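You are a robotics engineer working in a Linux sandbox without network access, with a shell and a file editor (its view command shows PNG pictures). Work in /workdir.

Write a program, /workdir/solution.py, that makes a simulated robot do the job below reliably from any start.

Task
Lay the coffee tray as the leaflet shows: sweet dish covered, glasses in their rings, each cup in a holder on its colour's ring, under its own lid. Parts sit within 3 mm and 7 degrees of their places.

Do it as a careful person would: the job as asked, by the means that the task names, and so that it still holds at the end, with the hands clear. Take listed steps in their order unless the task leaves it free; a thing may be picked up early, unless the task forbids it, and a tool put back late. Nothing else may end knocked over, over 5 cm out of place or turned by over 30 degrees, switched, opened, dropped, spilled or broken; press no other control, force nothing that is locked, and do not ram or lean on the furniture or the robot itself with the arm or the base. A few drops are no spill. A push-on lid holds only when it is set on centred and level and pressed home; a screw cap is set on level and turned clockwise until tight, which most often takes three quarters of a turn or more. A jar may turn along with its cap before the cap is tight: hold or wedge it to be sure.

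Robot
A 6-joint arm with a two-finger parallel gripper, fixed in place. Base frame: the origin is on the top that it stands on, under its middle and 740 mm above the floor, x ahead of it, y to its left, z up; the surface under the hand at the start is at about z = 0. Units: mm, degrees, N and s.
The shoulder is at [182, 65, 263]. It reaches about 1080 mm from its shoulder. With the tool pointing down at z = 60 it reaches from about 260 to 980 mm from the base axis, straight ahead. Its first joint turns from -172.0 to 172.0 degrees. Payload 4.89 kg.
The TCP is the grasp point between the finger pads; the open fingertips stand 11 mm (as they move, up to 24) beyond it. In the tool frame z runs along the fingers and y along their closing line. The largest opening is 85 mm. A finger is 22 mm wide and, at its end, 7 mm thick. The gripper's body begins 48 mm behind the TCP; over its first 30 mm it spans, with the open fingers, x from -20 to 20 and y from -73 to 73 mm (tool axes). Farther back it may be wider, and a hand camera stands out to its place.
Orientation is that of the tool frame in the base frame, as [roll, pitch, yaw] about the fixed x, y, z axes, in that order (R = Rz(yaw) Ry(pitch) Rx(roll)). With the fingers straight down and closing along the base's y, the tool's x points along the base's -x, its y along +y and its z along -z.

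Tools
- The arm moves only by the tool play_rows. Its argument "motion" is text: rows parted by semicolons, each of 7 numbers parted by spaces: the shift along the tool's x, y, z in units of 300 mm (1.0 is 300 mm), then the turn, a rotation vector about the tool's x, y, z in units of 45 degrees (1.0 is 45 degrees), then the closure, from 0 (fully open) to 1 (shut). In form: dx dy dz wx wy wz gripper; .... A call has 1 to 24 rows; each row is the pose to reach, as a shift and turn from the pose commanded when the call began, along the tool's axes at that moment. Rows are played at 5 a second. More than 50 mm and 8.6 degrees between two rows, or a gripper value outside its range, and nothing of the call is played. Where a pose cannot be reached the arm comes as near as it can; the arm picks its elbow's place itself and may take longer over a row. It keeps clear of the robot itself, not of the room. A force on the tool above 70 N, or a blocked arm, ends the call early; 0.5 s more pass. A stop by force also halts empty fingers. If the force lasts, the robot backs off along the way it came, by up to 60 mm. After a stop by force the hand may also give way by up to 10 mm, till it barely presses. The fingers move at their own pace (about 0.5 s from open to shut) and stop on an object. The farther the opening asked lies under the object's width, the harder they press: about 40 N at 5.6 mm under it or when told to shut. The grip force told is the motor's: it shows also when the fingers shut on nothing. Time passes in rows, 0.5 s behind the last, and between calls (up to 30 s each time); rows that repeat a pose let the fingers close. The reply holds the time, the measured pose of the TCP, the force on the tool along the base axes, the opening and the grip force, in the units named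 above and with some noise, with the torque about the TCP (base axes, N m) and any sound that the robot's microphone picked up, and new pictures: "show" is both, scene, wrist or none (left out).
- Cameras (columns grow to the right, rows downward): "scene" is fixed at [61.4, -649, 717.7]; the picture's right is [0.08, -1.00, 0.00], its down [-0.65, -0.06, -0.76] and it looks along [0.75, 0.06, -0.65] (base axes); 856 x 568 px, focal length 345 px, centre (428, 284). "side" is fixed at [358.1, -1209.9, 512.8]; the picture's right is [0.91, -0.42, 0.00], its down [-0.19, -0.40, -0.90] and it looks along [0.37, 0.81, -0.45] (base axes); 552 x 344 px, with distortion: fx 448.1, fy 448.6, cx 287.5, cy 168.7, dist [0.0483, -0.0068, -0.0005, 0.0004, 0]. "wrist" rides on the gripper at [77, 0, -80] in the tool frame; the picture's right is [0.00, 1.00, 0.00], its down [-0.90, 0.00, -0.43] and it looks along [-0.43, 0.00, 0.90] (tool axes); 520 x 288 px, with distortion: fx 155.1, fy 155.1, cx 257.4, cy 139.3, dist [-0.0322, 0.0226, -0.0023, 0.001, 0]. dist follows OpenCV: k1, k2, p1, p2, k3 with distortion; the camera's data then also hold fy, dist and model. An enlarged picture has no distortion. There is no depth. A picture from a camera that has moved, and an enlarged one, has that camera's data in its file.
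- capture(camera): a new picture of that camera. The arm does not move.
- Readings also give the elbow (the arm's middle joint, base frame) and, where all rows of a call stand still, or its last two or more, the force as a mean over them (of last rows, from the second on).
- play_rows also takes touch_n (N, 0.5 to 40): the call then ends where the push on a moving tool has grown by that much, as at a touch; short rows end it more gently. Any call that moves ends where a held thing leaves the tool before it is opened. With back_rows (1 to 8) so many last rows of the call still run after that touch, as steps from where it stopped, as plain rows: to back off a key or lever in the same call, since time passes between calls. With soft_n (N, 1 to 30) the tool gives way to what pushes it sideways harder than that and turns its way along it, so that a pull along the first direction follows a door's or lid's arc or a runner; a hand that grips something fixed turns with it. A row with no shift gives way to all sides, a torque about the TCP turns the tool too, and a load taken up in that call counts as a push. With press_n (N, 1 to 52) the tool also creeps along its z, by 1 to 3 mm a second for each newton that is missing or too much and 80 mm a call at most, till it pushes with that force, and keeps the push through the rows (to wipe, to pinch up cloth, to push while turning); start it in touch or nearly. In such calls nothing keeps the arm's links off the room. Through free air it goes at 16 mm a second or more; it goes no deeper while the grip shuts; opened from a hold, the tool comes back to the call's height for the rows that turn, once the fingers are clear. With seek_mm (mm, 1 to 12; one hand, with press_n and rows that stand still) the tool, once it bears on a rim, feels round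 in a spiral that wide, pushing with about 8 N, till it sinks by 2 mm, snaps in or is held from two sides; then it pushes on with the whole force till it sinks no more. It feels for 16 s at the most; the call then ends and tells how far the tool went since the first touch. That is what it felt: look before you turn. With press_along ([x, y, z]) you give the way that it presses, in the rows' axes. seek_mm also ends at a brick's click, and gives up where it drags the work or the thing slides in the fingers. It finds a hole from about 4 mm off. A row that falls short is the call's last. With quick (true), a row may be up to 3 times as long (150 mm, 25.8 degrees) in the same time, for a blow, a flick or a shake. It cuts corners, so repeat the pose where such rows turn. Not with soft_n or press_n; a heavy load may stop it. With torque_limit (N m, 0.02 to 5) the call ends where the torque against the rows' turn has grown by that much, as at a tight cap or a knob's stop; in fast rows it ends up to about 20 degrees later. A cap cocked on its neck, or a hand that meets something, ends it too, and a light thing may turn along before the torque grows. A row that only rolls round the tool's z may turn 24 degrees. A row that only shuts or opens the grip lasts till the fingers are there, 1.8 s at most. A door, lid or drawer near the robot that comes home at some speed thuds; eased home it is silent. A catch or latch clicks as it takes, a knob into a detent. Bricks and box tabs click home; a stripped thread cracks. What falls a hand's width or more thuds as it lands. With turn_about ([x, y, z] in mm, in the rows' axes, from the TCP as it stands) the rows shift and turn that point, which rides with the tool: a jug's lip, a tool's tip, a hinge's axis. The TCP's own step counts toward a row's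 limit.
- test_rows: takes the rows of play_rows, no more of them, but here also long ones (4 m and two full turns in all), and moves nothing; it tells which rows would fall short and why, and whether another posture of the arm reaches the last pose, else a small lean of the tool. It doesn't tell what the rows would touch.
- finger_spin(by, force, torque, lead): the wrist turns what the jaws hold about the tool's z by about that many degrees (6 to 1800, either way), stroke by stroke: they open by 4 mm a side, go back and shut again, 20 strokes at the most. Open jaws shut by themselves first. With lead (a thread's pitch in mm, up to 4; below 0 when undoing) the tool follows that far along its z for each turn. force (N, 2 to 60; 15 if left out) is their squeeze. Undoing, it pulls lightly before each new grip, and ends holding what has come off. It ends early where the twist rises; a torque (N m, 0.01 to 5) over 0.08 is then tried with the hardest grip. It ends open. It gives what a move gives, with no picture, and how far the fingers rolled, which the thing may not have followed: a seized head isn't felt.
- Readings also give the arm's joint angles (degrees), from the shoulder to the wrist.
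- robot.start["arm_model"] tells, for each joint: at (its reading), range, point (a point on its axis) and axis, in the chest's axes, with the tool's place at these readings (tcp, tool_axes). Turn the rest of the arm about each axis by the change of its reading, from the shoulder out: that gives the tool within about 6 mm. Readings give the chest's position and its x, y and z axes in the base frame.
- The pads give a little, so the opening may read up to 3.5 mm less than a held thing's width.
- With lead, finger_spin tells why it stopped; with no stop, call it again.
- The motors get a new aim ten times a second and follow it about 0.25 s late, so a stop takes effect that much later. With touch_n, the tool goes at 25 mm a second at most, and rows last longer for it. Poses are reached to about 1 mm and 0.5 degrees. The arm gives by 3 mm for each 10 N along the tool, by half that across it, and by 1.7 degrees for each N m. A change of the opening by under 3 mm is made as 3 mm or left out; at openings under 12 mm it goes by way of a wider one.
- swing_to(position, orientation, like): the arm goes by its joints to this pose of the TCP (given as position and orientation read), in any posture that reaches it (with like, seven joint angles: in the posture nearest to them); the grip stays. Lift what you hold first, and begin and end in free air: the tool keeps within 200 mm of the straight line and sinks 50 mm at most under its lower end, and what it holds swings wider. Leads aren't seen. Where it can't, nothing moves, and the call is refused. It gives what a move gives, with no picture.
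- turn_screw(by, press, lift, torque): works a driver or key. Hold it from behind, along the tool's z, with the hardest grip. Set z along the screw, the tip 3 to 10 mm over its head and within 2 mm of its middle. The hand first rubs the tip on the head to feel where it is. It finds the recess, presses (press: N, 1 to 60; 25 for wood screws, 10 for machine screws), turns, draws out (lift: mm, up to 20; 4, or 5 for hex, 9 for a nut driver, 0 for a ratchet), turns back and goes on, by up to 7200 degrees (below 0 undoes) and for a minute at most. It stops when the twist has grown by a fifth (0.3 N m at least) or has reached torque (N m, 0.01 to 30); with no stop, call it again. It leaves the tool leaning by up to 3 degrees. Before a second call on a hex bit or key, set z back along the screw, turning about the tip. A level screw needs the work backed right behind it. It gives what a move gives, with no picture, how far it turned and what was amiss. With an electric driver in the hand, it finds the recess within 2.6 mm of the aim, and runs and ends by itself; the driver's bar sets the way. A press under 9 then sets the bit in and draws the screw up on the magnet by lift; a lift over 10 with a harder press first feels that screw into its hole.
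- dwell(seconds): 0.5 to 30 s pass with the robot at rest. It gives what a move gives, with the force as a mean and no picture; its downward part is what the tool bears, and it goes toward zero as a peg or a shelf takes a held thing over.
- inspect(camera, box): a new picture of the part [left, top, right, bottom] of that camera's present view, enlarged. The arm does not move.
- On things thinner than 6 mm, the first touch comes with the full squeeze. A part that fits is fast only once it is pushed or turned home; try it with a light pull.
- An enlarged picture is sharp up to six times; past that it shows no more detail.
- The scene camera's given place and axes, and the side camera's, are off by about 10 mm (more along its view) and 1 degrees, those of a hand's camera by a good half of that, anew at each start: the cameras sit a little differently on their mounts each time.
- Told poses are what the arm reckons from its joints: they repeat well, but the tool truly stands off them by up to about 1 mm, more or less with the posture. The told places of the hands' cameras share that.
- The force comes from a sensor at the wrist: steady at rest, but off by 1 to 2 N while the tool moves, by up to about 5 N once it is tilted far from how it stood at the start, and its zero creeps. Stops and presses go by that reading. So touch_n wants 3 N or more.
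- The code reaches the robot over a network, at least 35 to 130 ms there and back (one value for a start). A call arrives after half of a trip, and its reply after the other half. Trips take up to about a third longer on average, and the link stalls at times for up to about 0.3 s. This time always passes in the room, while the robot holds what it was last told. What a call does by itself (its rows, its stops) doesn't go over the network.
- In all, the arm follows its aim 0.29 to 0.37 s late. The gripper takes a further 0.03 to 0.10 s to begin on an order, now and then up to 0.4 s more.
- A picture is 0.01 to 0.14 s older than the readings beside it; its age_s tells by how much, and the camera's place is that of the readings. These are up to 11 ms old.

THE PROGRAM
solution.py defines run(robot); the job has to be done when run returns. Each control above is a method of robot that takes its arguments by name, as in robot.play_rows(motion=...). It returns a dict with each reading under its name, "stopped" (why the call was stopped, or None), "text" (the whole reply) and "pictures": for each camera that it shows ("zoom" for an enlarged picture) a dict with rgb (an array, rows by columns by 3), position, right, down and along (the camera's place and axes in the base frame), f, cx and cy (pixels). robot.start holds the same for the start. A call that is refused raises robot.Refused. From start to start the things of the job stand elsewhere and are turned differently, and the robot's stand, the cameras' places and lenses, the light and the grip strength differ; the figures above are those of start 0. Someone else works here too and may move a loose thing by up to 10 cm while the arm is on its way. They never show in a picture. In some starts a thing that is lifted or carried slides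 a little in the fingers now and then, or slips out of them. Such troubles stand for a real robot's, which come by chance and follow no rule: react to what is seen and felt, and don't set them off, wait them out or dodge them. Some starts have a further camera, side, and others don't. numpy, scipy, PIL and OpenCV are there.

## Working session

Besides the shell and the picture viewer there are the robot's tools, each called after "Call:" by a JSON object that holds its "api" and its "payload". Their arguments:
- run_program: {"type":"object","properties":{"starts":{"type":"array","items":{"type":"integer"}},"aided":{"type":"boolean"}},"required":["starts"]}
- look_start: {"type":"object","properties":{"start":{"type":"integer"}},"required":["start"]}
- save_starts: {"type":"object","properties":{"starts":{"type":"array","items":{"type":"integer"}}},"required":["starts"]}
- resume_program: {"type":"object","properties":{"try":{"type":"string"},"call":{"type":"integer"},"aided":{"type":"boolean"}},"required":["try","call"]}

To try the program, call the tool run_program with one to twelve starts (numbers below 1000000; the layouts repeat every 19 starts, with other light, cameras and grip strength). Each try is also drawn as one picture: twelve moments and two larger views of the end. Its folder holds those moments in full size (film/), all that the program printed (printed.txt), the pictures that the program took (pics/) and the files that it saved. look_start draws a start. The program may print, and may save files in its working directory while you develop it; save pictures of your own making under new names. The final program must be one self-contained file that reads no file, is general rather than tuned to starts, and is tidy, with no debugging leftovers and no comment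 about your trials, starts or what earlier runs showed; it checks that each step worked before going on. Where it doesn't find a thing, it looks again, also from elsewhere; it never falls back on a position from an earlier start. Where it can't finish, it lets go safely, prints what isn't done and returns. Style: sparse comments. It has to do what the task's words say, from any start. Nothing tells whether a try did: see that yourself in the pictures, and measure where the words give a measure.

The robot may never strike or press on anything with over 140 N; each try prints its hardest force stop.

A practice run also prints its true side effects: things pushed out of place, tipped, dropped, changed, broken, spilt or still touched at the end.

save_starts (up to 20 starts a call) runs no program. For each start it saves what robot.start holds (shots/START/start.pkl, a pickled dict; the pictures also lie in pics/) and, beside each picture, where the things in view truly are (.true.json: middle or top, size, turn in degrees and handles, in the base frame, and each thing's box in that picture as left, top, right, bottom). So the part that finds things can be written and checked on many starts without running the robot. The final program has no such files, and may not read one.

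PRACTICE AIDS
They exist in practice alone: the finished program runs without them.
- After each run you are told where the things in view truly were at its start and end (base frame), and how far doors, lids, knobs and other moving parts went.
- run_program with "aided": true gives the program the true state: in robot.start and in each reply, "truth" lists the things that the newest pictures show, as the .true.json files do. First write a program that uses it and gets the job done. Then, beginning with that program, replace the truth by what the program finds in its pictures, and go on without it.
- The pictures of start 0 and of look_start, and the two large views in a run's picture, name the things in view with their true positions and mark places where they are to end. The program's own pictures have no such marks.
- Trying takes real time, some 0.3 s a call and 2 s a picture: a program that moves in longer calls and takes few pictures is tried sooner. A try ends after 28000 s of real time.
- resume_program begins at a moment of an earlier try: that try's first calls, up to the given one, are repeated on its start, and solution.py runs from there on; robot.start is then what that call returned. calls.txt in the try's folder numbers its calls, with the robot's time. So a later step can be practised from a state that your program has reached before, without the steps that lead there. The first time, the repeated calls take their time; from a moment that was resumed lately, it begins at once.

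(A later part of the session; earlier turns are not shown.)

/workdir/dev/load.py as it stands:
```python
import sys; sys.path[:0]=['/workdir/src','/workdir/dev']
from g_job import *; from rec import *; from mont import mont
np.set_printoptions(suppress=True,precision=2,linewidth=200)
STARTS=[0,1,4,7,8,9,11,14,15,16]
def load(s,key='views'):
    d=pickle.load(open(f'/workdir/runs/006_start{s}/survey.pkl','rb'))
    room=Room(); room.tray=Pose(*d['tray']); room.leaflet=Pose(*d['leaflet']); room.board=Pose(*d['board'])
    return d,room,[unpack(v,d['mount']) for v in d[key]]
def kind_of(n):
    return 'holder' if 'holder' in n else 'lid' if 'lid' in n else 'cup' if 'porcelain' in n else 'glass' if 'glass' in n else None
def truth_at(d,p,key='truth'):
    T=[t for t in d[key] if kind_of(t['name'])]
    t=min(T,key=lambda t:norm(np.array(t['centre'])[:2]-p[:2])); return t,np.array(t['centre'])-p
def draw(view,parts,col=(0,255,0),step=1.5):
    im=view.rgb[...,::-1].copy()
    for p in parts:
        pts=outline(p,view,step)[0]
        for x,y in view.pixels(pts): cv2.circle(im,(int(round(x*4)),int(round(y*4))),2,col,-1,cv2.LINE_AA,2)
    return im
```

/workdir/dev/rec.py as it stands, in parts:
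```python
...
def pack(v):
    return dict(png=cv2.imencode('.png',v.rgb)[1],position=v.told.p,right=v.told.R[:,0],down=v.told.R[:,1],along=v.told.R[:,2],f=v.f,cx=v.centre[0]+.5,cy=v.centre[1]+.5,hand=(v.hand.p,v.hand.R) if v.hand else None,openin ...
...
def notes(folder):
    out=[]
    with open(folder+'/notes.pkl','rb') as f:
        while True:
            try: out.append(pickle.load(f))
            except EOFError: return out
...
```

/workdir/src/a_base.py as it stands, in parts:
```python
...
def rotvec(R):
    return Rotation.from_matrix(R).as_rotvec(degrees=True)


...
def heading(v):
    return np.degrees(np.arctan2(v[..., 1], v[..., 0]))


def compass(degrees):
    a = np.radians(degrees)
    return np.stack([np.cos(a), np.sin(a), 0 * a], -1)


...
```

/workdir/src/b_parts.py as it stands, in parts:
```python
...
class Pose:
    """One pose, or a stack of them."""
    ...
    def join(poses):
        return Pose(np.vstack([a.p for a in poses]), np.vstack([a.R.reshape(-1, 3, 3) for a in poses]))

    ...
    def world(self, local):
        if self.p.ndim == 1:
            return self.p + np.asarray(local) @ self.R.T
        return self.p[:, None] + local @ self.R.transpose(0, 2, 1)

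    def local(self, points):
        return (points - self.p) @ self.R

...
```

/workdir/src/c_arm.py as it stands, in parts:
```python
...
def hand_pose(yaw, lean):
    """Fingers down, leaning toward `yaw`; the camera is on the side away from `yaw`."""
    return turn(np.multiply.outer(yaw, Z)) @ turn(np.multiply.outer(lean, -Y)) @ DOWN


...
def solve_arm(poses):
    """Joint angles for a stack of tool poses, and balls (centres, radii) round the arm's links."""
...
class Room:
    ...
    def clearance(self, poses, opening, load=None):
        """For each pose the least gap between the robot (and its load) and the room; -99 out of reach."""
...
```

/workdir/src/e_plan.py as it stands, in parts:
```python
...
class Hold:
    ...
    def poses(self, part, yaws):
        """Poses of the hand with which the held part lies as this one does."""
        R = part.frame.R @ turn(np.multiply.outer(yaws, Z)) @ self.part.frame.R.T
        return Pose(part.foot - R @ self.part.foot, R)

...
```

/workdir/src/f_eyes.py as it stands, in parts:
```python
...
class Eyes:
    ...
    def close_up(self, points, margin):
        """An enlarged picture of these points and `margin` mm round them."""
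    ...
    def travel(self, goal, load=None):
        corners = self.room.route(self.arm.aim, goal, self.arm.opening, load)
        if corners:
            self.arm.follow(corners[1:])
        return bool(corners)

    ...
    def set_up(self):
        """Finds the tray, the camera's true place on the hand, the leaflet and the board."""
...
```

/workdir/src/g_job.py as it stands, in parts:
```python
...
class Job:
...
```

```bash
cd /workdir; python - <<'E'
import sys; sys.path[:0]=['/workdir/dev']
from load import *
import re
o=pickle.load(open('runs/016_start0/probe.pkl','rb'))
P=Pose(np.array([t[0] for t in o]),np.array([t[1] for t in o])); c=np.array([t[2] for t in o])
body=np.array(['body' in t[3] or 'joint' in t[3] for t in o])
J,L,r=solve_arm(P)
for lo in range(-150,-80,4):
    m=(J[:,0]>=lo)&(J[:,0]<lo+4); print(lo,'ok q2:',np.sort(J[m&~body,1]).round().astype(int),' bad:',np.sort(J[m&body,1]).round().astype(int))
m=(J[:,3]>185)&(J[:,0]>-100); print(np.c_[J[m],c[m],body[m]].round()[np.argsort(J[m,2])].astype(int)[-14:])
for name,p,rpy in ():
    pass
N=notes('runs/015_start1')
E
python - <<'E'
import pickle
d=pickle.load(open('/workdir/shots/0/start.pkl','rb')); print(d['arm_model'])
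E
```

```text
-150 ok q2: []  bad: []
-146 ok q2: []  bad: [-7  0 11 12]
-142 ok q2: []  bad: []
-138 ok q2: []  bad: [ 9 14 19 30]
-134 ok q2: []  bad: [-7 -3 -1  1 27]
-130 ok q2: []  bad: [-18   8  11  20  26  29  31  33]
-126 ok q2: []  bad: [-9  6 13 25 26 28 33]
-122 ok q2: []  bad: [-9  8 10 11 19 20]
-118 ok q2: [51]  bad: [-39 -21  -1   5  13  16  17  19  25  26]
-114 ok q2: [ 0  4 17 19]  bad: [-18  -6  -5  -4   0   3   4   6  19  27  31  33]
-110 ok q2: [-16 -13   9  11  14  19  19  20  22  26  26  27  29  34  38]  bad: [-8 -2 14 21 23]
-106 ok q2: [-35 -24  -2   3  14  17  18  21  21  23  28  29  35  36  60]  bad: [17 23]
-102 ok q2: [-17  -9  -4   2  10  10  10  11  14  16  23  24  26  27  28  31  33  33  37]  bad: [-39 -21]
-98 ok q2: [-21 -14 -12  -8  -7  -6  -6   2   3   4  10  12  12  12  13  14  14  15  16  16  16  17  17  18  19  21  22  22  24  24  26  27  27  28  29  29  30]  bad: [-13   4]
-94 ok q2: [-9 -8 -7 -7 -6  2  2  5  7  8  8 12 13 14 14 14 15 17 18 18 19 19 22 23 23 27 28 28 29 30 31 31 32 34 34 35 35 40 56]  bad: []
-90 ok q2: [-31 -28 -23 -11  -2  -2  -1  -1   1   3   3   4   7   7  10  11  11  13  14  15  17  17  18  18  18  19  19  20  21  22  27  28  31  31  31  31  33  44  53]  bad: [63]
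-86 ok q2: [-20 -19 -17 -14  -8  -7  -3  -3  -2  -1  -1   4   5   8   8   9  10  10  11  13  14  15  17  19  19  20  22  23  24  25  26  26  28  30  32  32  33  36  38]  bad: []
-82 ok q2: [-43 -26 -13 -12  -4  -2  -1   2   2   4   6   6   8   8   8   8   9  13  13  14  14  14  15  16  17  17  17  17  18  20  20  21  24  24  24  25  25  26  26  27  28  29  30  30  30  31  32  33  33
  33  34  34  35  35  36  44]  bad: []
[[ -79   29  148  199  121 -128   62    0]
 [ -17   13  149  198  115   30   82    0]
 [ -26   48  149  207  135   76   -4    1]
 [ -79   15  150  188   90    0   91    0]
 [ -69   25  150  205  113   34   80    0]
 [ -89    7  151  191   63  -34  132    0]
 [ -61   28  152  194  134   70   55    0]
 [ -85   36  154  196  121 -102    2    0]
 [ -91   34  154  208   79  -28   13    0]
 [ -71   27  154  201  140   65   43    1]
 [ -13   14  154  194  127 -129   65    0]
 [ -50    5  154  202  125   32   65    0]
 [ -64   13  154  202  109   25   88    0]
 [ -56    3  155  189  103 -159   96    0]]
{'at': [-61.9, -11.06, 0.0, 114.69, 103.59, 89.94, -61.91], 'range': [[-170.0, 170.0], [-95.0, 112.0], [0.0, 0.0], [2.0, 164.0], [-66.0, 273.0], [-170.0, 170.0], [-175.0, 175.0]], 'point': [[60.0, 0.0, 0.0], [181.7, 65.0, 0.0], [181.7, 65.0, 0.0], [27.8, 75.2, 417.1], [207.2, -260.8, 324.7], [319.2, -201.0, 324.7], [366.4, -289.1, 224.7]], 'axis': [[0.0, 0.0, 1.0], [0.8821, 0.471, 0.0], [0.0, 0.0, 0.0], [0.8821, 0.471, 0.0], [-0.8821, -0.471, 0.0], [-0.471, 0.8821, 0.0007], [0.0006, 0.0011, -1.0]], 'slides': [False, False, False, False, False, False, False], 'tcp': [366.5, -289.0, 82.6], 'tool_axes': [[-1.0, -0.0002, -0.0006], [-0.0002, 1.0, 0.0011], [0.0006, 0.0011, -1.0]]}
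```

```bash
cd /workdir; python - <<'E'
import glob,json,pickle,numpy as np
for s in range(19):
    d=pickle.load(open(f'shots/{s}/start.pkl','rb'))
    T={}
    for f in glob.glob(f'shots/{s}/**/*.true.json',recursive=True):
        j=json.load(open(f)); j=j if isinstance(j,list) else j.get('things',j)
        for t in j: T[tuple(t['centre'])]=t
    tr=[t for t in T.values() if 'tray' in t['name']][0]
    az=[np.degrees(np.arctan2(c[1],c[0])) for c in T]
    print(s,tr['centre'],tr['yaw'],'az',round(min(az)),round(max(az)),'q1',d['joint angles'][0],'scene',np.round(d['pictures']['scene']['position']),[(t['name'][-6:],t['tilt']) for t in T.values() if t.get('tilt',0)>5])
E
cat > solution.py <<'E'
import sys; sys.path[:0]=['/workdir/src','/workdir/dev']
from g_job import *
def run(robot):
    arm=Arm(robot); res=[]
    def test(poses):
        table=np.c_[arm.aim.local(poses.p)/300,rotvec(arm.aim.R.T@poses.R)/45,[0]*len(poses)]
        return robot.test_rows(motion=';'.join(' '.join(f'{v:.6f}' for v in row) for row in table))
    for r,z in ((400,100),(400,350),(700,100),(700,400)):
        az=np.arange(-40,-150,-5.)
        P=Pose(SHOULDER*X+r*compass(az)+z*Z,hand_pose(az+30,0*az))
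        t=test(P)['text']; import re
        m=re.search(r'row (\d+)',t); J=solve_arm(P)[0]
        res.append((r,z,J[int(m.group(1))-1].round().astype(int).tolist()[:3] if m else None,'body' in t))
    print(res)
E
```

```text
0 [689.0, -350.0, 19.0] 45.0 az -58 -3 q1 -61.9 scene [  61. -649.  718.] []
1 [548.0, -279.0, 19.0] 45.0 az -63 3 q1 -22.1 scene [  52. -642.  715.] [('holder', 77), (' glass', 88)]
2 [689.0, -350.0, 19.0] 45.0 az -58 -5 q1 -23.6 scene [  57. -642.  558.] []
3 [725.0, -315.0, 19.0] 45.0 az -56 -2 q1 -55.5 scene [ 408. -646.  555.] []
4 [654.0, -244.0, 19.0] 45.0 az -56 9 q1 -2.7 scene [ 405. -495.  715.] [('in cup', 83), (' glass', 88)]
5 [654.0, -315.0, 19.0] 45.0 az -61 -3 q1 -56.8 scene [ 405. -499.  714.] []
6 [689.0, -279.0, 19.0] 45.0 az -56 1 q1 -33.3 scene [ 402. -642.  715.] []
7 [654.0, -315.0, 19.0] 45.0 az -61 2 q1 -11.9 scene [  61. -502.  718.] [('up lid', 27)]
8 [725.0, -315.0, 19.0] 45.0 az -54 -2 q1 -81.2 scene [ 399. -641.  556.] []
9 [635.0, -310.0, 19.0] 90.0 az -52 6 q1 -7.4 scene [ 227. -492.  717.] []
10 [583.0, -315.0, 19.0] 45.0 az -67 1 q1 -9.4 scene [  61. -502.  718.] []
11 [654.0, -315.0, 19.0] 45.0 az -60 2 q1 -61.4 scene [ 406. -647.  555.] [('in cup', 83), ('up lid', 25)]
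12 [619.0, -279.0, 19.0] 45.0 az -58 1 q1 -94.5 scene [ 398. -642.  715.] []
13 [654.0, -315.0, 19.0] 45.0 az -62 0 q1 -89.9 scene [ 403. -643.  715.] []
14 [654.0, -244.0, 19.0] 45.0 az -57 3 q1 -51.3 scene [  61. -503.  558.] [(' glass', 88)]
15 [725.0, -244.0, 19.0] 45.0 az -51 5 q1 -23.5 scene [ 228. -497.  716.] [('in cup', 66), ('up lid', 25)]
16 [689.0, -350.0, 19.0] 45.0 az -62 -4 q1 -94.3 scene [ 399. -495.  714.] [(' glass', 88), ('in cup', 83)]
17 [654.0, -244.0, 19.0] 45.0 az -55 3 q1 -32.5 scene [ 408. -499.  555.] []
18 [619.0, -209.0, 19.0] 45.0 az -56 9 q1 -28.2 scene [ 230. -647.  717.] []
```

Call:
{"api": "run_program", "payload": {"starts": [1,3], "aided": true}}

```text
start 1: the program ran to its end; ended at 0 s after 4 calls; force stops 0; side effects: none; picture: runs/017_start1/film.png
truly, at the start (base frame, mm): coffee tray middle [548.0, -279.0, 19.0], turned 45.0 degrees; cup holder middle [226.0, -340.0, 23.0], turned 101.0 degrees; blue porcelain cup middle [672.0, 39.0, 36.0], turned 159.0 degrees; blue cup lid middle [512.0, -570.0, 34.0], turned -102.0 degrees; small water glass middle [334.0, -485.0, 45.0], turned -49.0 degrees; cup holder middle [843.0, -144.0, 35.0], turned 60.0 degrees; red porcelain cup middle [389.0, -429.0, 36.0], turned 45.0 degrees; red cup lid middle [818.0, -252.0, 34.0], turned 140.0 degrees; small water glass middle [186.0, -367.0, 18.0], turned 32.0 degrees; cup holder middle [283.0, -528.0, 35.0], turned -40.0 degrees; green porcelain cup middle [813.0, 44.0, 36.0], turned -41.0 degrees; green cup lid middle [402.0, -663.0, 34.0], turned 179.0 degrees; small water glass middle [642.0, -75.0, 45.0], turned -96.0 degrees; cup holder middle [697.0, -120.0, 35.0], turned 45.0 degrees; yellow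 porcelain cup middle [392.0, -553.0, 36.0], turned 45.0 degrees; yellow cup lid middle [730.0, -21.0, 34.0], turned -18.0 degrees
truly, at the end (base frame, mm): coffee tray middle [548.0, -279.0, 19.0], turned 45.0 degrees; cup holder middle [226.0, -340.0, 23.0], turned 101.0 degrees; blue porcelain cup middle [672.0, 39.0, 36.0], turned 159.0 degrees; blue cup lid middle [512.0, -570.0, 34.0], turned -102.0 degrees; small water glass middle [334.0, -485.0, 45.0], turned -49.0 degrees; cup holder middle [843.0, -144.0, 35.0], turned 60.0 degrees; red porcelain cup middle [389.0, -429.0, 36.0], turned 45.0 degrees; red cup lid middle [818.0, -252.0, 34.0], turned 140.0 degrees; small water glass middle [186.0, -367.0, 18.0], turned 32.0 degrees; cup holder middle [283.0, -528.0, 35.0], turned -40.0 degrees; green porcelain cup middle [813.0, 44.0, 36.0], turned -41.0 degrees; green cup lid middle [402.0, -663.0, 34.0], turned 179.0 degrees; small water glass middle [642.0, -75.0, 45.0], turned -96.0 degrees; cup holder middle [697.0, -120.0, 35.0], turned 45.0 degrees; yellow porcelain cup middle [392.0, -553.0, 36.0], turned 45.0 degrees; yellow cup lid middle [730.0, -21.0, 34.0], turned -18.0 degrees
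[(400, 100, [-110, 11, 139], True), (400, 350, [-110, -14, 117], True), (700, 100, [-121, 41, 87], True), (700, 400, [-116, 27, 62], True)]

start 3: the program ran to its end; ended at 0 s after 4 calls; force stops 0; side effects: none; picture: runs/017_start3/film.png
truly, at the start (base frame, mm): coffee tray middle [725.0, -315.0, 19.0], turned 45.0 degrees; cup holder middle [519.0, -410.0, 35.0], turned -132.0 degrees; blue porcelain cup middle [871.0, -31.0, 36.0], turned 45.0 degrees; blue cup lid middle [662.0, -610.0, 34.0], turned -135.0 degrees; small water glass middle [513.0, -507.0, 45.0], turned 160.0 degrees; cup holder middle [1010.0, -181.0, 35.0], turned 130.0 degrees; red porcelain cup middle [414.0, -456.0, 36.0], turned 161.0 degrees; red cup lid middle [938.0, -219.0, 34.0], turned 45.0 degrees; small water glass middle [344.0, -501.0, 45.0], turned -137.0 degrees; cup holder middle [444.0, -585.0, 35.0], turned 45.0 degrees; green porcelain cup middle [1037.0, -94.0, 36.0], turned -134.0 degrees; green cup lid middle [482.0, -660.0, 34.0], turned -74.0 degrees; small water glass middle [810.0, -92.0, 45.0], turned 45.0 degrees; cup holder middle [874.0, -156.0, 35.0], turned 45.0 degrees; yellow porcelain cup middle [707.0, -552.0, 36.0], turned 25.0 degrees; yellow cup lid middle [987.0, -34.0, 34.0], turned 172.0 degrees
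truly, at the end (base frame, mm): coffee tray middle [725.0, -315.0, 19.0], turned 45.0 degrees; cup holder middle [519.0, -410.0, 35.0], turned -132.0 degrees; blue porcelain cup middle [871.0, -31.0, 36.0], turned 45.0 degrees; blue cup lid middle [662.0, -610.0, 34.0], turned -135.0 degrees; small water glass middle [513.0, -507.0, 45.0], turned 160.0 degrees; cup holder middle [1010.0, -181.0, 35.0], turned 130.0 degrees; red porcelain cup middle [414.0, -456.0, 36.0], turned 161.0 degrees; red cup lid middle [938.0, -219.0, 34.0], turned 45.0 degrees; small water glass middle [344.0, -501.0, 45.0], turned -137.0 degrees; cup holder middle [444.0, -585.0, 35.0], turned 45.0 degrees; green porcelain cup middle [1037.0, -94.0, 36.0], turned -134.0 degrees; green cup lid middle [482.0, -660.0, 34.0], turned -74.0 degrees; small water glass middle [810.0, -92.0, 45.0], turned 45.0 degrees; cup holder middle [874.0, -156.0, 35.0], turned 45.0 degrees; yellow porcelain cup middle [707.0, -552.0, 36.0], turned 25.0 degrees; yellow cup lid middle [987.0, -34.0, 34.0], turned 172.0 degrees
[(400, 100, [-110, 11, 139], True), (400, 350, [-110, -14, 117], True), (700, 100, [-121, 41, 87], True), (700, 400, [-111, 27, 62], True)]
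```

```bash
cd /workdir; for s in 1 2 4 7; do echo $s $(grep "^grip" runs/015_start$s/log.txt | awk '{printf "%s/%s/%s ", int($2),$3,$4}'); done; for s in 1 2 4 7; do echo; echo $s;  grep "^touch" runs/015_start$s/log.txt | head -24| sed 's/touch True //; s/ \[[^]]*\] #.*//' | tr '\n' ' '; done; echo; grep -h "^held" runs/015_start[147]/log.txt | awk '{gsub(/[][]/,""); if ($11-$5>0.06) print}'; grep -h "^seat" runs/015_start*/log.txt | sed 's/.*\] //' | awk '{print $1}' | sort -n | head -5 | tr '\n' ' '
```

```text
1 58/58.10/27.30 13/13.60/21.50 40/40.50/27.30 40/40.50/27.20 40/39.40/27.30 36/34.70/27.30 40/40.80/27.20 40/40.80/27.30 40/39.10/27.10 54/53.70/26.50 54/52.70/21.70 54/53.70/27.20 54/54.70/27.20
2 58/56.40/26.00 13/13.60/23.90 40/38.80/29.40 40/40.40/37.30 40/40.40/37.70 40/38.40/22.80 54/54.50/33.40 54/53.60/22.10 54/54.00/29.80 54/54.50/29.60 49/48.80/29.70 49/49.20/29.80 49/48.80/29.30 49/50.40/37.70 13/13.60/24.30 13/13.60/28.10 13/13.60/27.80 13/13.60/28.20 13/13.60/28.00 13/13.60/28.00 13/13.60/28.50 13/13.60/28.40 13/13.60/28.00 13/13.60/28.90 13/13.60/27.90 13/13.60/28.00 13/13.60/28.70
4 58/57.30/25.00 13/13.60/16.70 40/39.20/20.40 40/40.00/25.20 40/40.00/24.80 40/39.60/22.60 40/38.80/17.80 54/53.60/17.90 54/52.40/17.50 54/54.50/20.30 54/54.50/20.20 49/50.40/25.30 49/48.90/20.50 49/50.00/25.60 49/50.40/25.90 49/48.90/19.90 13/13.60/18.30 13/13.60/18.60 13/13.60/19.00 13/13.60/18.60
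7 58/57.30/23.50 13/13.60/19.10 40/39.10/23.50 40/40.50/25.00 40/39.10/24.40 40/40.00/24.60 54/54.50/24.60 54/54.50/24.30 54/52.90/21.50 54/54.50/24.60 49/49.90/24.90 49/50.40/24.10 49/49.90/24.10 49/50.40/24.50 13/13.60/15.90 13/13.60/17.40 13/13.60/17.80 13/13.60/18.40 13/13.60/15.40 13/14.00/17.80 13/14.00/18.50 13/14.00/17.60 13/14.00/17.40 13/13.60/17.50 13/14.00/17.60

1
[-0.0 0.4 0.2] [0.2 -0.7 0.4] [-0.5 -0.2 0.5] [-0.8 0.0 0.2] [0.0 0.4 0.2] [-0.6 0.3 -0.2] [-0.0 0.7 -1.7] [0.2 -0.9 0.9] [-1.3 1.0 0.1] [-0.5 0.1 0.4] [-0.0 -0.9 -0.7] [-0.1 -0.1 0.2] [0.3 1.8 0.9] 
2
[-0.3 -0.0 0.7] [-0.7 -0.2 0.4] [0.8 0.1 0.2] [-0.7 -0.7 0.0] [-1.3 -0.2 0.6] [1.0 0.2 -0.1] [-0.2 0.1 0.3] [0.2 0.6 0.4] [0.0 -0.4 0.4] [0.7 -0.3 0.1] [-0.6 0.2 0.5] [0.1 0.1 0.1] [-0.1 0.0 0.2] [0.2 0.3 0.5] [0.3 -1.0 -0.3] [-0.3 -0.1 -0.1] [0.9 -0.2 -0.1] [2.8 -0.6 2.8] [-0.6 0.2 0.2] [2.3 -0.8 4.1] [0.4 0.2 1.5] [-1.0 -0.6 2.6] [-0.5 -0.1 2.6] [3.2 0.5 3.9] 
4
[0.2 0.3 -0.1] [1.2 0.2 -0.7] [0.4 0.6 -0.3] [0.1 -1.0 -0.0] [-0.4 0.5 0.4] [0.7 -0.4 -1.2] [-0.7 0.3 0.3] [0.9 0.2 -1.5] [-0.1 -0.8 -1.5] [0.1 0.6 -1.4] [0.1 0.3 -1.1] [-0.2 0.5 0.7] [-0.8 0.5 -0.2] [-0.2 -0.5 0.0] [0.7 0.5 0.1] [-0.7 1.0 0.5] [0.1 0.2 -0.2] [-0.5 0.5 0.4] [0.5 -0.3 0.0] [-0.8 0.5 0.1] 
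7
[0.2 0.0 -0.1] [0.3 -0.4 0.4] [-0.8 0.0 0.1] [-0.4 -0.5 -0.3] [0.2 -0.0 -0.0] [-0.3 0.1 0.2] [-0.2 0.0 0.2] [0.2 -0.1 0.0] [-0.2 0.5 0.5] [0.2 -1.0 0.3] [-0.5 -0.2 0.6] [-0.5 0.8 0.2] [0.0 -0.7 0.3] [-0.3 0.1 0.2] [-0.3 0.1 0.0] [0.6 0.1 -0.0] [-0.5 -0.2 0.1] [3.1 0.5 4.8] [-0.2 0.1 2.1] [0.2 -1.3 1.9] [0.1 0.3 2.4] [-0.4 -0.7 2.4] [2.8 -0.7 2.9] [-0.1 -0.9 0.3] 
held -0.2 -0.1 0.0 0.51 free -1.2 0.9 1.0 1.40 0.59 #201 t285
held 0.9 0.9 0.0 0.54 free -0.3 1.1 1.1 0.70 0.61 #275 t394
held -0.1 -0.2 0.0 0.55 free -1.1 -0.0 1.1 0.54 0.63 #279 t400
held 1.9 -0.6 -0.0 0.55 free 1.0 -1.1 0.2 1.27 0.62 #323 t468
held -0.2 0.4 -0.0 0.54 free -0.9 -0.3 0.3 1.19 0.63 #326 t473
held -0.1 0.0 -0.0 0.47 free -0.5 0.4 1.5 0.90 0.56 #104 t144
held -0.4 -0.0 -0.0 0.62 free -1.4 -0.2 1.3 0.37 0.68 #161 t219
held 0.9 -0.3 0.0 0.52 free -0.0 -0.1 1.8 0.71 0.61 #214 t296
held 0.2 0.3 -0.0 0.47 free -1.7 0.4 2.1 0.53 0.58 #233 t323
held 0.8 -0.5 -0.0 0.51 free -0.8 -0.7 1.6 0.50 0.61 #252 t349
held 0.8 -0.6 0.0 0.55 free 0.9 -0.8 -1.0 0.88 0.63 #271 t377
held -0.5 0.2 0.0 0.46 free -2.2 0.2 -0.3 3.08 0.59 #929 t1030
held -0.2 -0.1 0.0 0.41 free -2.6 0.1 2.2 1.17 0.51 #963 t1073
held -0.8 -0.2 0.0 0.42 free -2.5 0.0 1.4 2.27 0.50 #994 t1110
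held -0.0 -0.0 0.0 0.40 free -2.4 -0.4 2.4 1.71 0.51 #1022 t1143
held 0.5 0.0 -0.0 0.49 free -0.5 0.2 2.6 0.72 0.57 #1043 t1166
held 0.0 0.2 -0.0 0.41 free -2.9 0.4 2.1 2.41 0.52 #1069 t1197
held -0.0 0.7 0.0 0.47 free -0.8 0.4 2.3 1.30 0.53 #1094 t1226
held -0.1 -0.6 0.0 0.41 free -1.8 -0.3 1.7 1.60 0.52 #1097 t1230
0.49 0.61 0.62 0.62 0.62 
```

```bash
cd /workdir; cat > solution.py <<'E'
import sys; sys.path[:0]=['/workdir/src','/workdir/dev']
from g_job import *
from rec import *
def run(robot):
    job=Job(robot); eyes=job.eyes; shots=[]
    pic=eyes.picture
    def picture(box=None):
        v=pic(box); shots.append(v); return v
    eyes.picture=picture
    eyes.set_up(); tray=job.room.tray; n=len(shots)
    away=heading(-tray.R[:,1])
    for swing in (0,-90,90,-45,45,135,-135):
        R=hand_pose(away+swing,0.); pose=Pose(tray.world([0,0,0])+60*Z+20*compass(away+swing),R)
        ok=job.room.clearance(Pose.join([pose]),85)[0]>8 and eyes.travel(pose)
        if ok: eyes.close_up(tray.p,95)
    pickle.dump(dict(views=[pack(v) for v in shots],n=n,mount=eyes.mount,tray=(tray.p,tray.R),log=eyes.log),open('calib.pkl','wb'))
    print(n,len(shots),eyes.mount.round(2))
E
```

```text
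(no output)
```

Call:
{"api": "run_program", "payload": {"starts": [0,1,2,4,7], "aided": true}}

```text
start 0: the program ran to its end; ended at 65 s after 35 calls; force stops 0; side effects: none; picture: runs/018_start0/film.png
truly, at the start (base frame, mm): coffee tray middle [689.0, -350.0, 19.0], turned 45.0 degrees; cup holder middle [467.0, -436.0, 35.0], turned 45.0 degrees; blue porcelain cup middle [844.0, -408.0, 36.0], turned 137.0 degrees; blue cup lid middle [363.0, -571.0, 34.0], turned -123.0 degrees; small water glass middle [552.0, -733.0, 45.0], turned 156.0 degrees; cup holder middle [939.0, -216.0, 35.0], turned -86.0 degrees; red porcelain cup middle [491.0, -544.0, 36.0], turned -166.0 degrees; red cup lid middle [1046.0, -166.0, 34.0], turned -26.0 degrees; small water glass middle [370.0, -476.0, 45.0], turned -161.0 degrees; cup holder middle [684.0, -586.0, 35.0], turned -103.0 degrees; green porcelain cup middle [943.0, -61.0, 36.0], turned 81.0 degrees; green cup lid middle [601.0, -668.0, 34.0], turned -139.0 degrees; small water glass middle [775.0, -127.0, 45.0], turned 45.0 degrees; cup holder middle [839.0, -191.0, 35.0], turned 45.0 degrees; yellow porcelain cup middle [457.0, -694.0, 36.0], turned 4.0 degrees; yellow cup lid middle [803.0, -45.0, 34.0], turned -78.0 degrees
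truly, at the end (base frame, mm): coffee tray middle [689.0, -350.0, 19.0], turned 45.0 degrees; cup holder middle [467.0, -436.0, 35.0], turned 45.0 degrees; blue porcelain cup middle [844.0, -408.0, 36.0], turned 137.0 degrees; blue cup lid middle [363.0, -571.0, 34.0], turned -123.0 degrees; small water glass middle [552.0, -733.0, 45.0], turned 156.0 degrees; cup holder middle [939.0, -216.0, 35.0], turned -86.0 degrees; red porcelain cup middle [491.0, -544.0, 36.0], turned -166.0 degrees; red cup lid middle [1046.0, -166.0, 34.0], turned -26.0 degrees; small water glass middle [370.0, -476.0, 45.0], turned -161.0 degrees; cup holder middle [684.0, -586.0, 35.0], turned -103.0 degrees; green porcelain cup middle [943.0, -61.0, 36.0], turned 81.0 degrees; green cup lid middle [601.0, -668.0, 34.0], turned -139.0 degrees; small water glass middle [775.0, -127.0, 45.0], turned 45.0 degrees; cup holder middle [839.0, -191.0, 35.0], turned 45.0 degrees; yellow porcelain cup middle [457.0, -694.0, 36.0], turned 4.0 degrees; yellow cup lid middle [803.0, -45.0, 34.0], turned -78.0 degrees
9 16 [-0.45 -3.28  3.37  0.44 -0.19  0.4 ]

start 1: the program ran to its end; ended at 61 s after 35 calls; force stops 0; side effects: none; picture: runs/018_start1/film.png
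truly, at the start (base frame, mm): coffee tray middle [548.0, -279.0, 19.0], turned 45.0 degrees; cup holder middle [226.0, -340.0, 23.0], turned 101.0 degrees; blue porcelain cup middle [672.0, 39.0, 36.0], turned 159.0 degrees; blue cup lid middle [512.0, -570.0, 34.0], turned -102.0 degrees; small water glass middle [334.0, -485.0, 45.0], turned -49.0 degrees; cup holder middle [843.0, -144.0, 35.0], turned 60.0 degrees; red porcelain cup middle [389.0, -429.0, 36.0], turned 45.0 degrees; red cup lid middle [818.0, -252.0, 34.0], turned 140.0 degrees; small water glass middle [186.0, -367.0, 18.0], turned 32.0 degrees; cup holder middle [283.0, -528.0, 35.0], turned -40.0 degrees; green porcelain cup middle [813.0, 44.0, 36.0], turned -41.0 degrees; green cup lid middle [402.0, -663.0, 34.0], turned 179.0 degrees; small water glass middle [642.0, -75.0, 45.0], turned -96.0 degrees; cup holder middle [697.0, -120.0, 35.0], turned 45.0 degrees; yellow porcelain cup middle [392.0, -553.0, 36.0], turned 45.0 degrees; yellow cup lid middle [730.0, -21.0, 34.0], turned -18.0 degrees
truly, at the end (base frame, mm): coffee tray middle [548.0, -279.0, 19.0], turned 45.0 degrees; cup holder middle [226.0, -340.0, 23.0], turned 101.0 degrees; blue porcelain cup middle [672.0, 39.0, 36.0], turned 159.0 degrees; blue cup lid middle [512.0, -570.0, 34.0], turned -102.0 degrees; small water glass middle [334.0, -485.0, 45.0], turned -49.0 degrees; cup holder middle [843.0, -144.0, 35.0], turned 60.0 degrees; red porcelain cup middle [389.0, -429.0, 36.0], turned 45.0 degrees; red cup lid middle [818.0, -252.0, 34.0], turned 140.0 degrees; small water glass middle [186.0, -367.0, 18.0], turned 32.0 degrees; cup holder middle [283.0, -528.0, 35.0], turned -40.0 degrees; green porcelain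 cup middle [813.0, 44.0, 36.0], turned -41.0 degrees; green cup lid middle [402.0, -663.0, 34.0], turned 179.0 degrees; small water glass middle [642.0, -75.0, 45.0], turned -96.0 degrees; cup holder middle [697.0, -120.0, 35.0], turned 45.0 degrees; yellow porcelain cup middle [392.0, -553.0, 36.0], turned 45.0 degrees; yellow cup lid middle [730.0, -21.0, 34.0], turned -18.0 degrees
9 16 [-2.93  0.04 11.73  0.62  0.33  0.22]

start 2: the program ran to its end; ended at 63 s after 35 calls; force stops 0; side effects: none; picture: runs/018_start2/film.png
truly, at the start (base frame, mm): coffee tray middle [689.0, -350.0, 19.0], turned 45.0 degrees; cup holder middle [501.0, -482.0, 35.0], turned 148.0 degrees; blue porcelain cup middle [781.0, -65.0, 36.0], turned 35.0 degrees; blue cup lid middle [593.0, -703.0, 34.0], turned 64.0 degrees; small water glass middle [406.0, -496.0, 45.0], turned 45.0 degrees; cup holder middle [889.0, -368.0, 35.0], turned 129.0 degrees; red porcelain cup middle [802.0, -468.0, 36.0], turned 166.0 degrees; red cup lid middle [1030.0, -260.0, 34.0], turned -149.0 degrees; small water glass middle [327.0, -531.0, 45.0], turned -87.0 degrees; cup holder middle [704.0, -562.0, 35.0], turned -100.0 degrees; green porcelain cup middle [962.0, -83.0, 36.0], turned -104.0 degrees; green cup lid middle [521.0, -756.0, 34.0], turned -65.0 degrees; small water glass middle [765.0, -150.0, 45.0], turned -140.0 degrees; cup holder middle [839.0, -191.0, 35.0], turned 45.0 degrees; yellow porcelain cup middle [573.0, -560.0, 36.0], turned 71.0 degrees; yellow cup lid middle [947.0, -217.0, 34.0], turned -152.0 degrees
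truly, at the end (base frame, mm): coffee tray middle [689.0, -350.0, 19.0], turned 45.0 degrees; cup holder middle [501.0, -482.0, 35.0], turned 148.0 degrees; blue porcelain cup middle [781.0, -65.0, 36.0], turned 35.0 degrees; blue cup lid middle [593.0, -703.0, 34.0], turned 64.0 degrees; small water glass middle [406.0, -496.0, 45.0], turned 45.0 degrees; cup holder middle [889.0, -368.0, 35.0], turned 129.0 degrees; red porcelain cup middle [802.0, -468.0, 36.0], turned 166.0 degrees; red cup lid middle [1030.0, -260.0, 34.0], turned -149.0 degrees; small water glass middle [327.0, -531.0, 45.0], turned -87.0 degrees; cup holder middle [704.0, -562.0, 35.0], turned -100.0 degrees; green porcelain cup middle [962.0, -83.0, 36.0], turned -104.0 degrees; green cup lid middle [521.0, -756.0, 34.0], turned -65.0 degrees; small water glass middle [765.0, -150.0, 45.0], turned -140.0 degrees; cup holder middle [839.0, -191.0, 35.0], turned 45.0 degrees; yellow porcelain cup middle [573.0, -560.0, 36.0], turned 71.0 degrees; yellow cup lid middle [947.0, -217.0, 34.0], turned -152.0 degrees
9 16 [-3.41  3.97 -0.2  -0.06 -0.29 -0.39]

start 4: the program ran to its end; ended at 62 s after 35 calls; force stops 0; side effects: none; picture: runs/018_start4/film.png
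truly, at the start (base frame, mm): coffee tray middle [654.0, -244.0, 19.0], turned 45.0 degrees; cup holder middle [608.0, -529.0, 35.0], turned -180.0 degrees; blue porcelain cup middle [735.0, 110.0, 23.0], turned -131.0 degrees; blue cup lid middle [434.0, -454.0, 34.0], turned 45.0 degrees; small water glass middle [315.0, -315.0, 18.0], turned -144.0 degrees; cup holder middle [904.0, -112.0, 35.0], turned 15.0 degrees; red porcelain cup middle [704.0, -440.0, 36.0], turned -11.0 degrees; red cup lid middle [899.0, -240.0, 34.0], turned 130.0 degrees; small water glass middle [538.0, -569.0, 45.0], turned -62.0 degrees; cup holder middle [294.0, -441.0, 35.0], turned 24.0 degrees; green porcelain cup middle [987.0, -153.0, 36.0], turned 39.0 degrees; green cup lid middle [437.0, -578.0, 34.0], turned 45.0 degrees; small water glass middle [740.0, -21.0, 45.0], turned 45.0 degrees; cup holder middle [803.0, -85.0, 35.0], turned 45.0 degrees; yellow porcelain cup middle [498.0, -518.0, 36.0], turned 45.0 degrees; yellow cup lid middle [864.0, -24.0, 34.0], turned 45.0 degrees
truly, at the end (base frame, mm): coffee tray middle [654.0, -244.0, 19.0], turned 45.0 degrees; cup holder middle [608.0, -529.0, 35.0], turned -180.0 degrees; blue porcelain cup middle [735.0, 110.0, 23.0], turned -131.0 degrees; blue cup lid middle [434.0, -454.0, 34.0], turned 45.0 degrees; small water glass middle [315.0, -315.0, 18.0], turned -144.0 degrees; cup holder middle [904.0, -112.0, 35.0], turned 15.0 degrees; red porcelain cup middle [704.0, -440.0, 36.0], turned -11.0 degrees; red cup lid middle [899.0, -240.0, 34.0], turned 130.0 degrees; small water glass middle [538.0, -569.0, 45.0], turned -62.0 degrees; cup holder middle [294.0, -441.0, 35.0], turned 24.0 degrees; green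 porcelain cup middle [987.0, -153.0, 36.0], turned 39.0 degrees; green cup lid middle [437.0, -578.0, 34.0], turned 45.0 degrees; small water glass middle [740.0, -21.0, 45.0], turned 45.0 degrees; cup holder middle [803.0, -85.0, 35.0], turned 45.0 degrees; yellow porcelain cup middle [498.0, -518.0, 36.0], turned 45.0 degrees; yellow cup lid middle [864.0, -24.0, 34.0], turned 45.0 degrees
9 16 [-2.47 -5.37 -0.18 -0.44  0.29 -0.68]

start 7: the program ran to its end; ended at 62 s after 35 calls; force stops 0; side effects: none; picture: runs/018_start7/film.png
truly, at the start (base frame, mm): coffee tray middle [654.0, -315.0, 19.0], turned 45.0 degrees; cup holder middle [431.0, -400.0, 35.0], turned 45.0 degrees; blue porcelain cup middle [949.0, -180.0, 36.0], turned -61.0 degrees; blue cup lid middle [516.0, -628.0, 34.0], turned 78.0 degrees; small water glass middle [361.0, -465.0, 45.0], turned -45.0 degrees; cup holder middle [906.0, -322.0, 35.0], turned -137.0 degrees; red porcelain cup middle [300.0, -539.0, 36.0], turned 19.0 degrees; red cup lid middle [867.0, -219.0, 34.0], turned 45.0 degrees; small water glass middle [438.0, -508.0, 45.0], turned -162.0 degrees; cup holder middle [373.0, -585.0, 35.0], turned 45.0 degrees; green porcelain cup middle [911.0, 2.0, 36.0], turned -97.0 degrees; green cup lid middle [417.0, -670.0, 34.0], turned 70.0 degrees; small water glass middle [727.0, -88.0, 45.0], turned 165.0 degrees; cup holder middle [803.0, -156.0, 35.0], turned 45.0 degrees; yellow porcelain cup middle [561.0, -525.0, 36.0], turned 10.0 degrees; yellow cup lid middle [779.0, 31.0, 28.0], turned -56.0 degrees
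truly, at the end (base frame, mm): coffee tray middle [654.0, -315.0, 19.0], turned 45.0 degrees; cup holder middle [431.0, -400.0, 35.0], turned 45.0 degrees; blue porcelain cup middle [949.0, -180.0, 36.0], turned -61.0 degrees; blue cup lid middle [516.0, -628.0, 34.0], turned 78.0 degrees; small water glass middle [361.0, -465.0, 45.0], turned -45.0 degrees; cup holder middle [906.0, -322.0, 35.0], turned -137.0 degrees; red porcelain cup middle [300.0, -539.0, 36.0], turned 19.0 degrees; red cup lid middle [867.0, -219.0, 34.0], turned 45.0 degrees; small water glass middle [438.0, -508.0, 45.0], turned -162.0 degrees; cup holder middle [373.0, -585.0, 35.0], turned 45.0 degrees; green porcelain cup middle [911.0, 2.0, 36.0], turned -97.0 degrees; green cup lid middle [417.0, -670.0, 34.0], turned 70.0 degrees; small water glass middle [727.0, -88.0, 45.0], turned 165.0 degrees; cup holder middle [803.0, -156.0, 35.0], turned 45.0 degrees; yellow porcelain cup middle [561.0, -525.0, 36.0], turned 10.0 degrees; yellow cup lid middle [779.0, 31.0, 28.0], turned -56.0 degrees
9 16 [-3.91  1.4  -5.66 -0.   -0.11  0.01]
```

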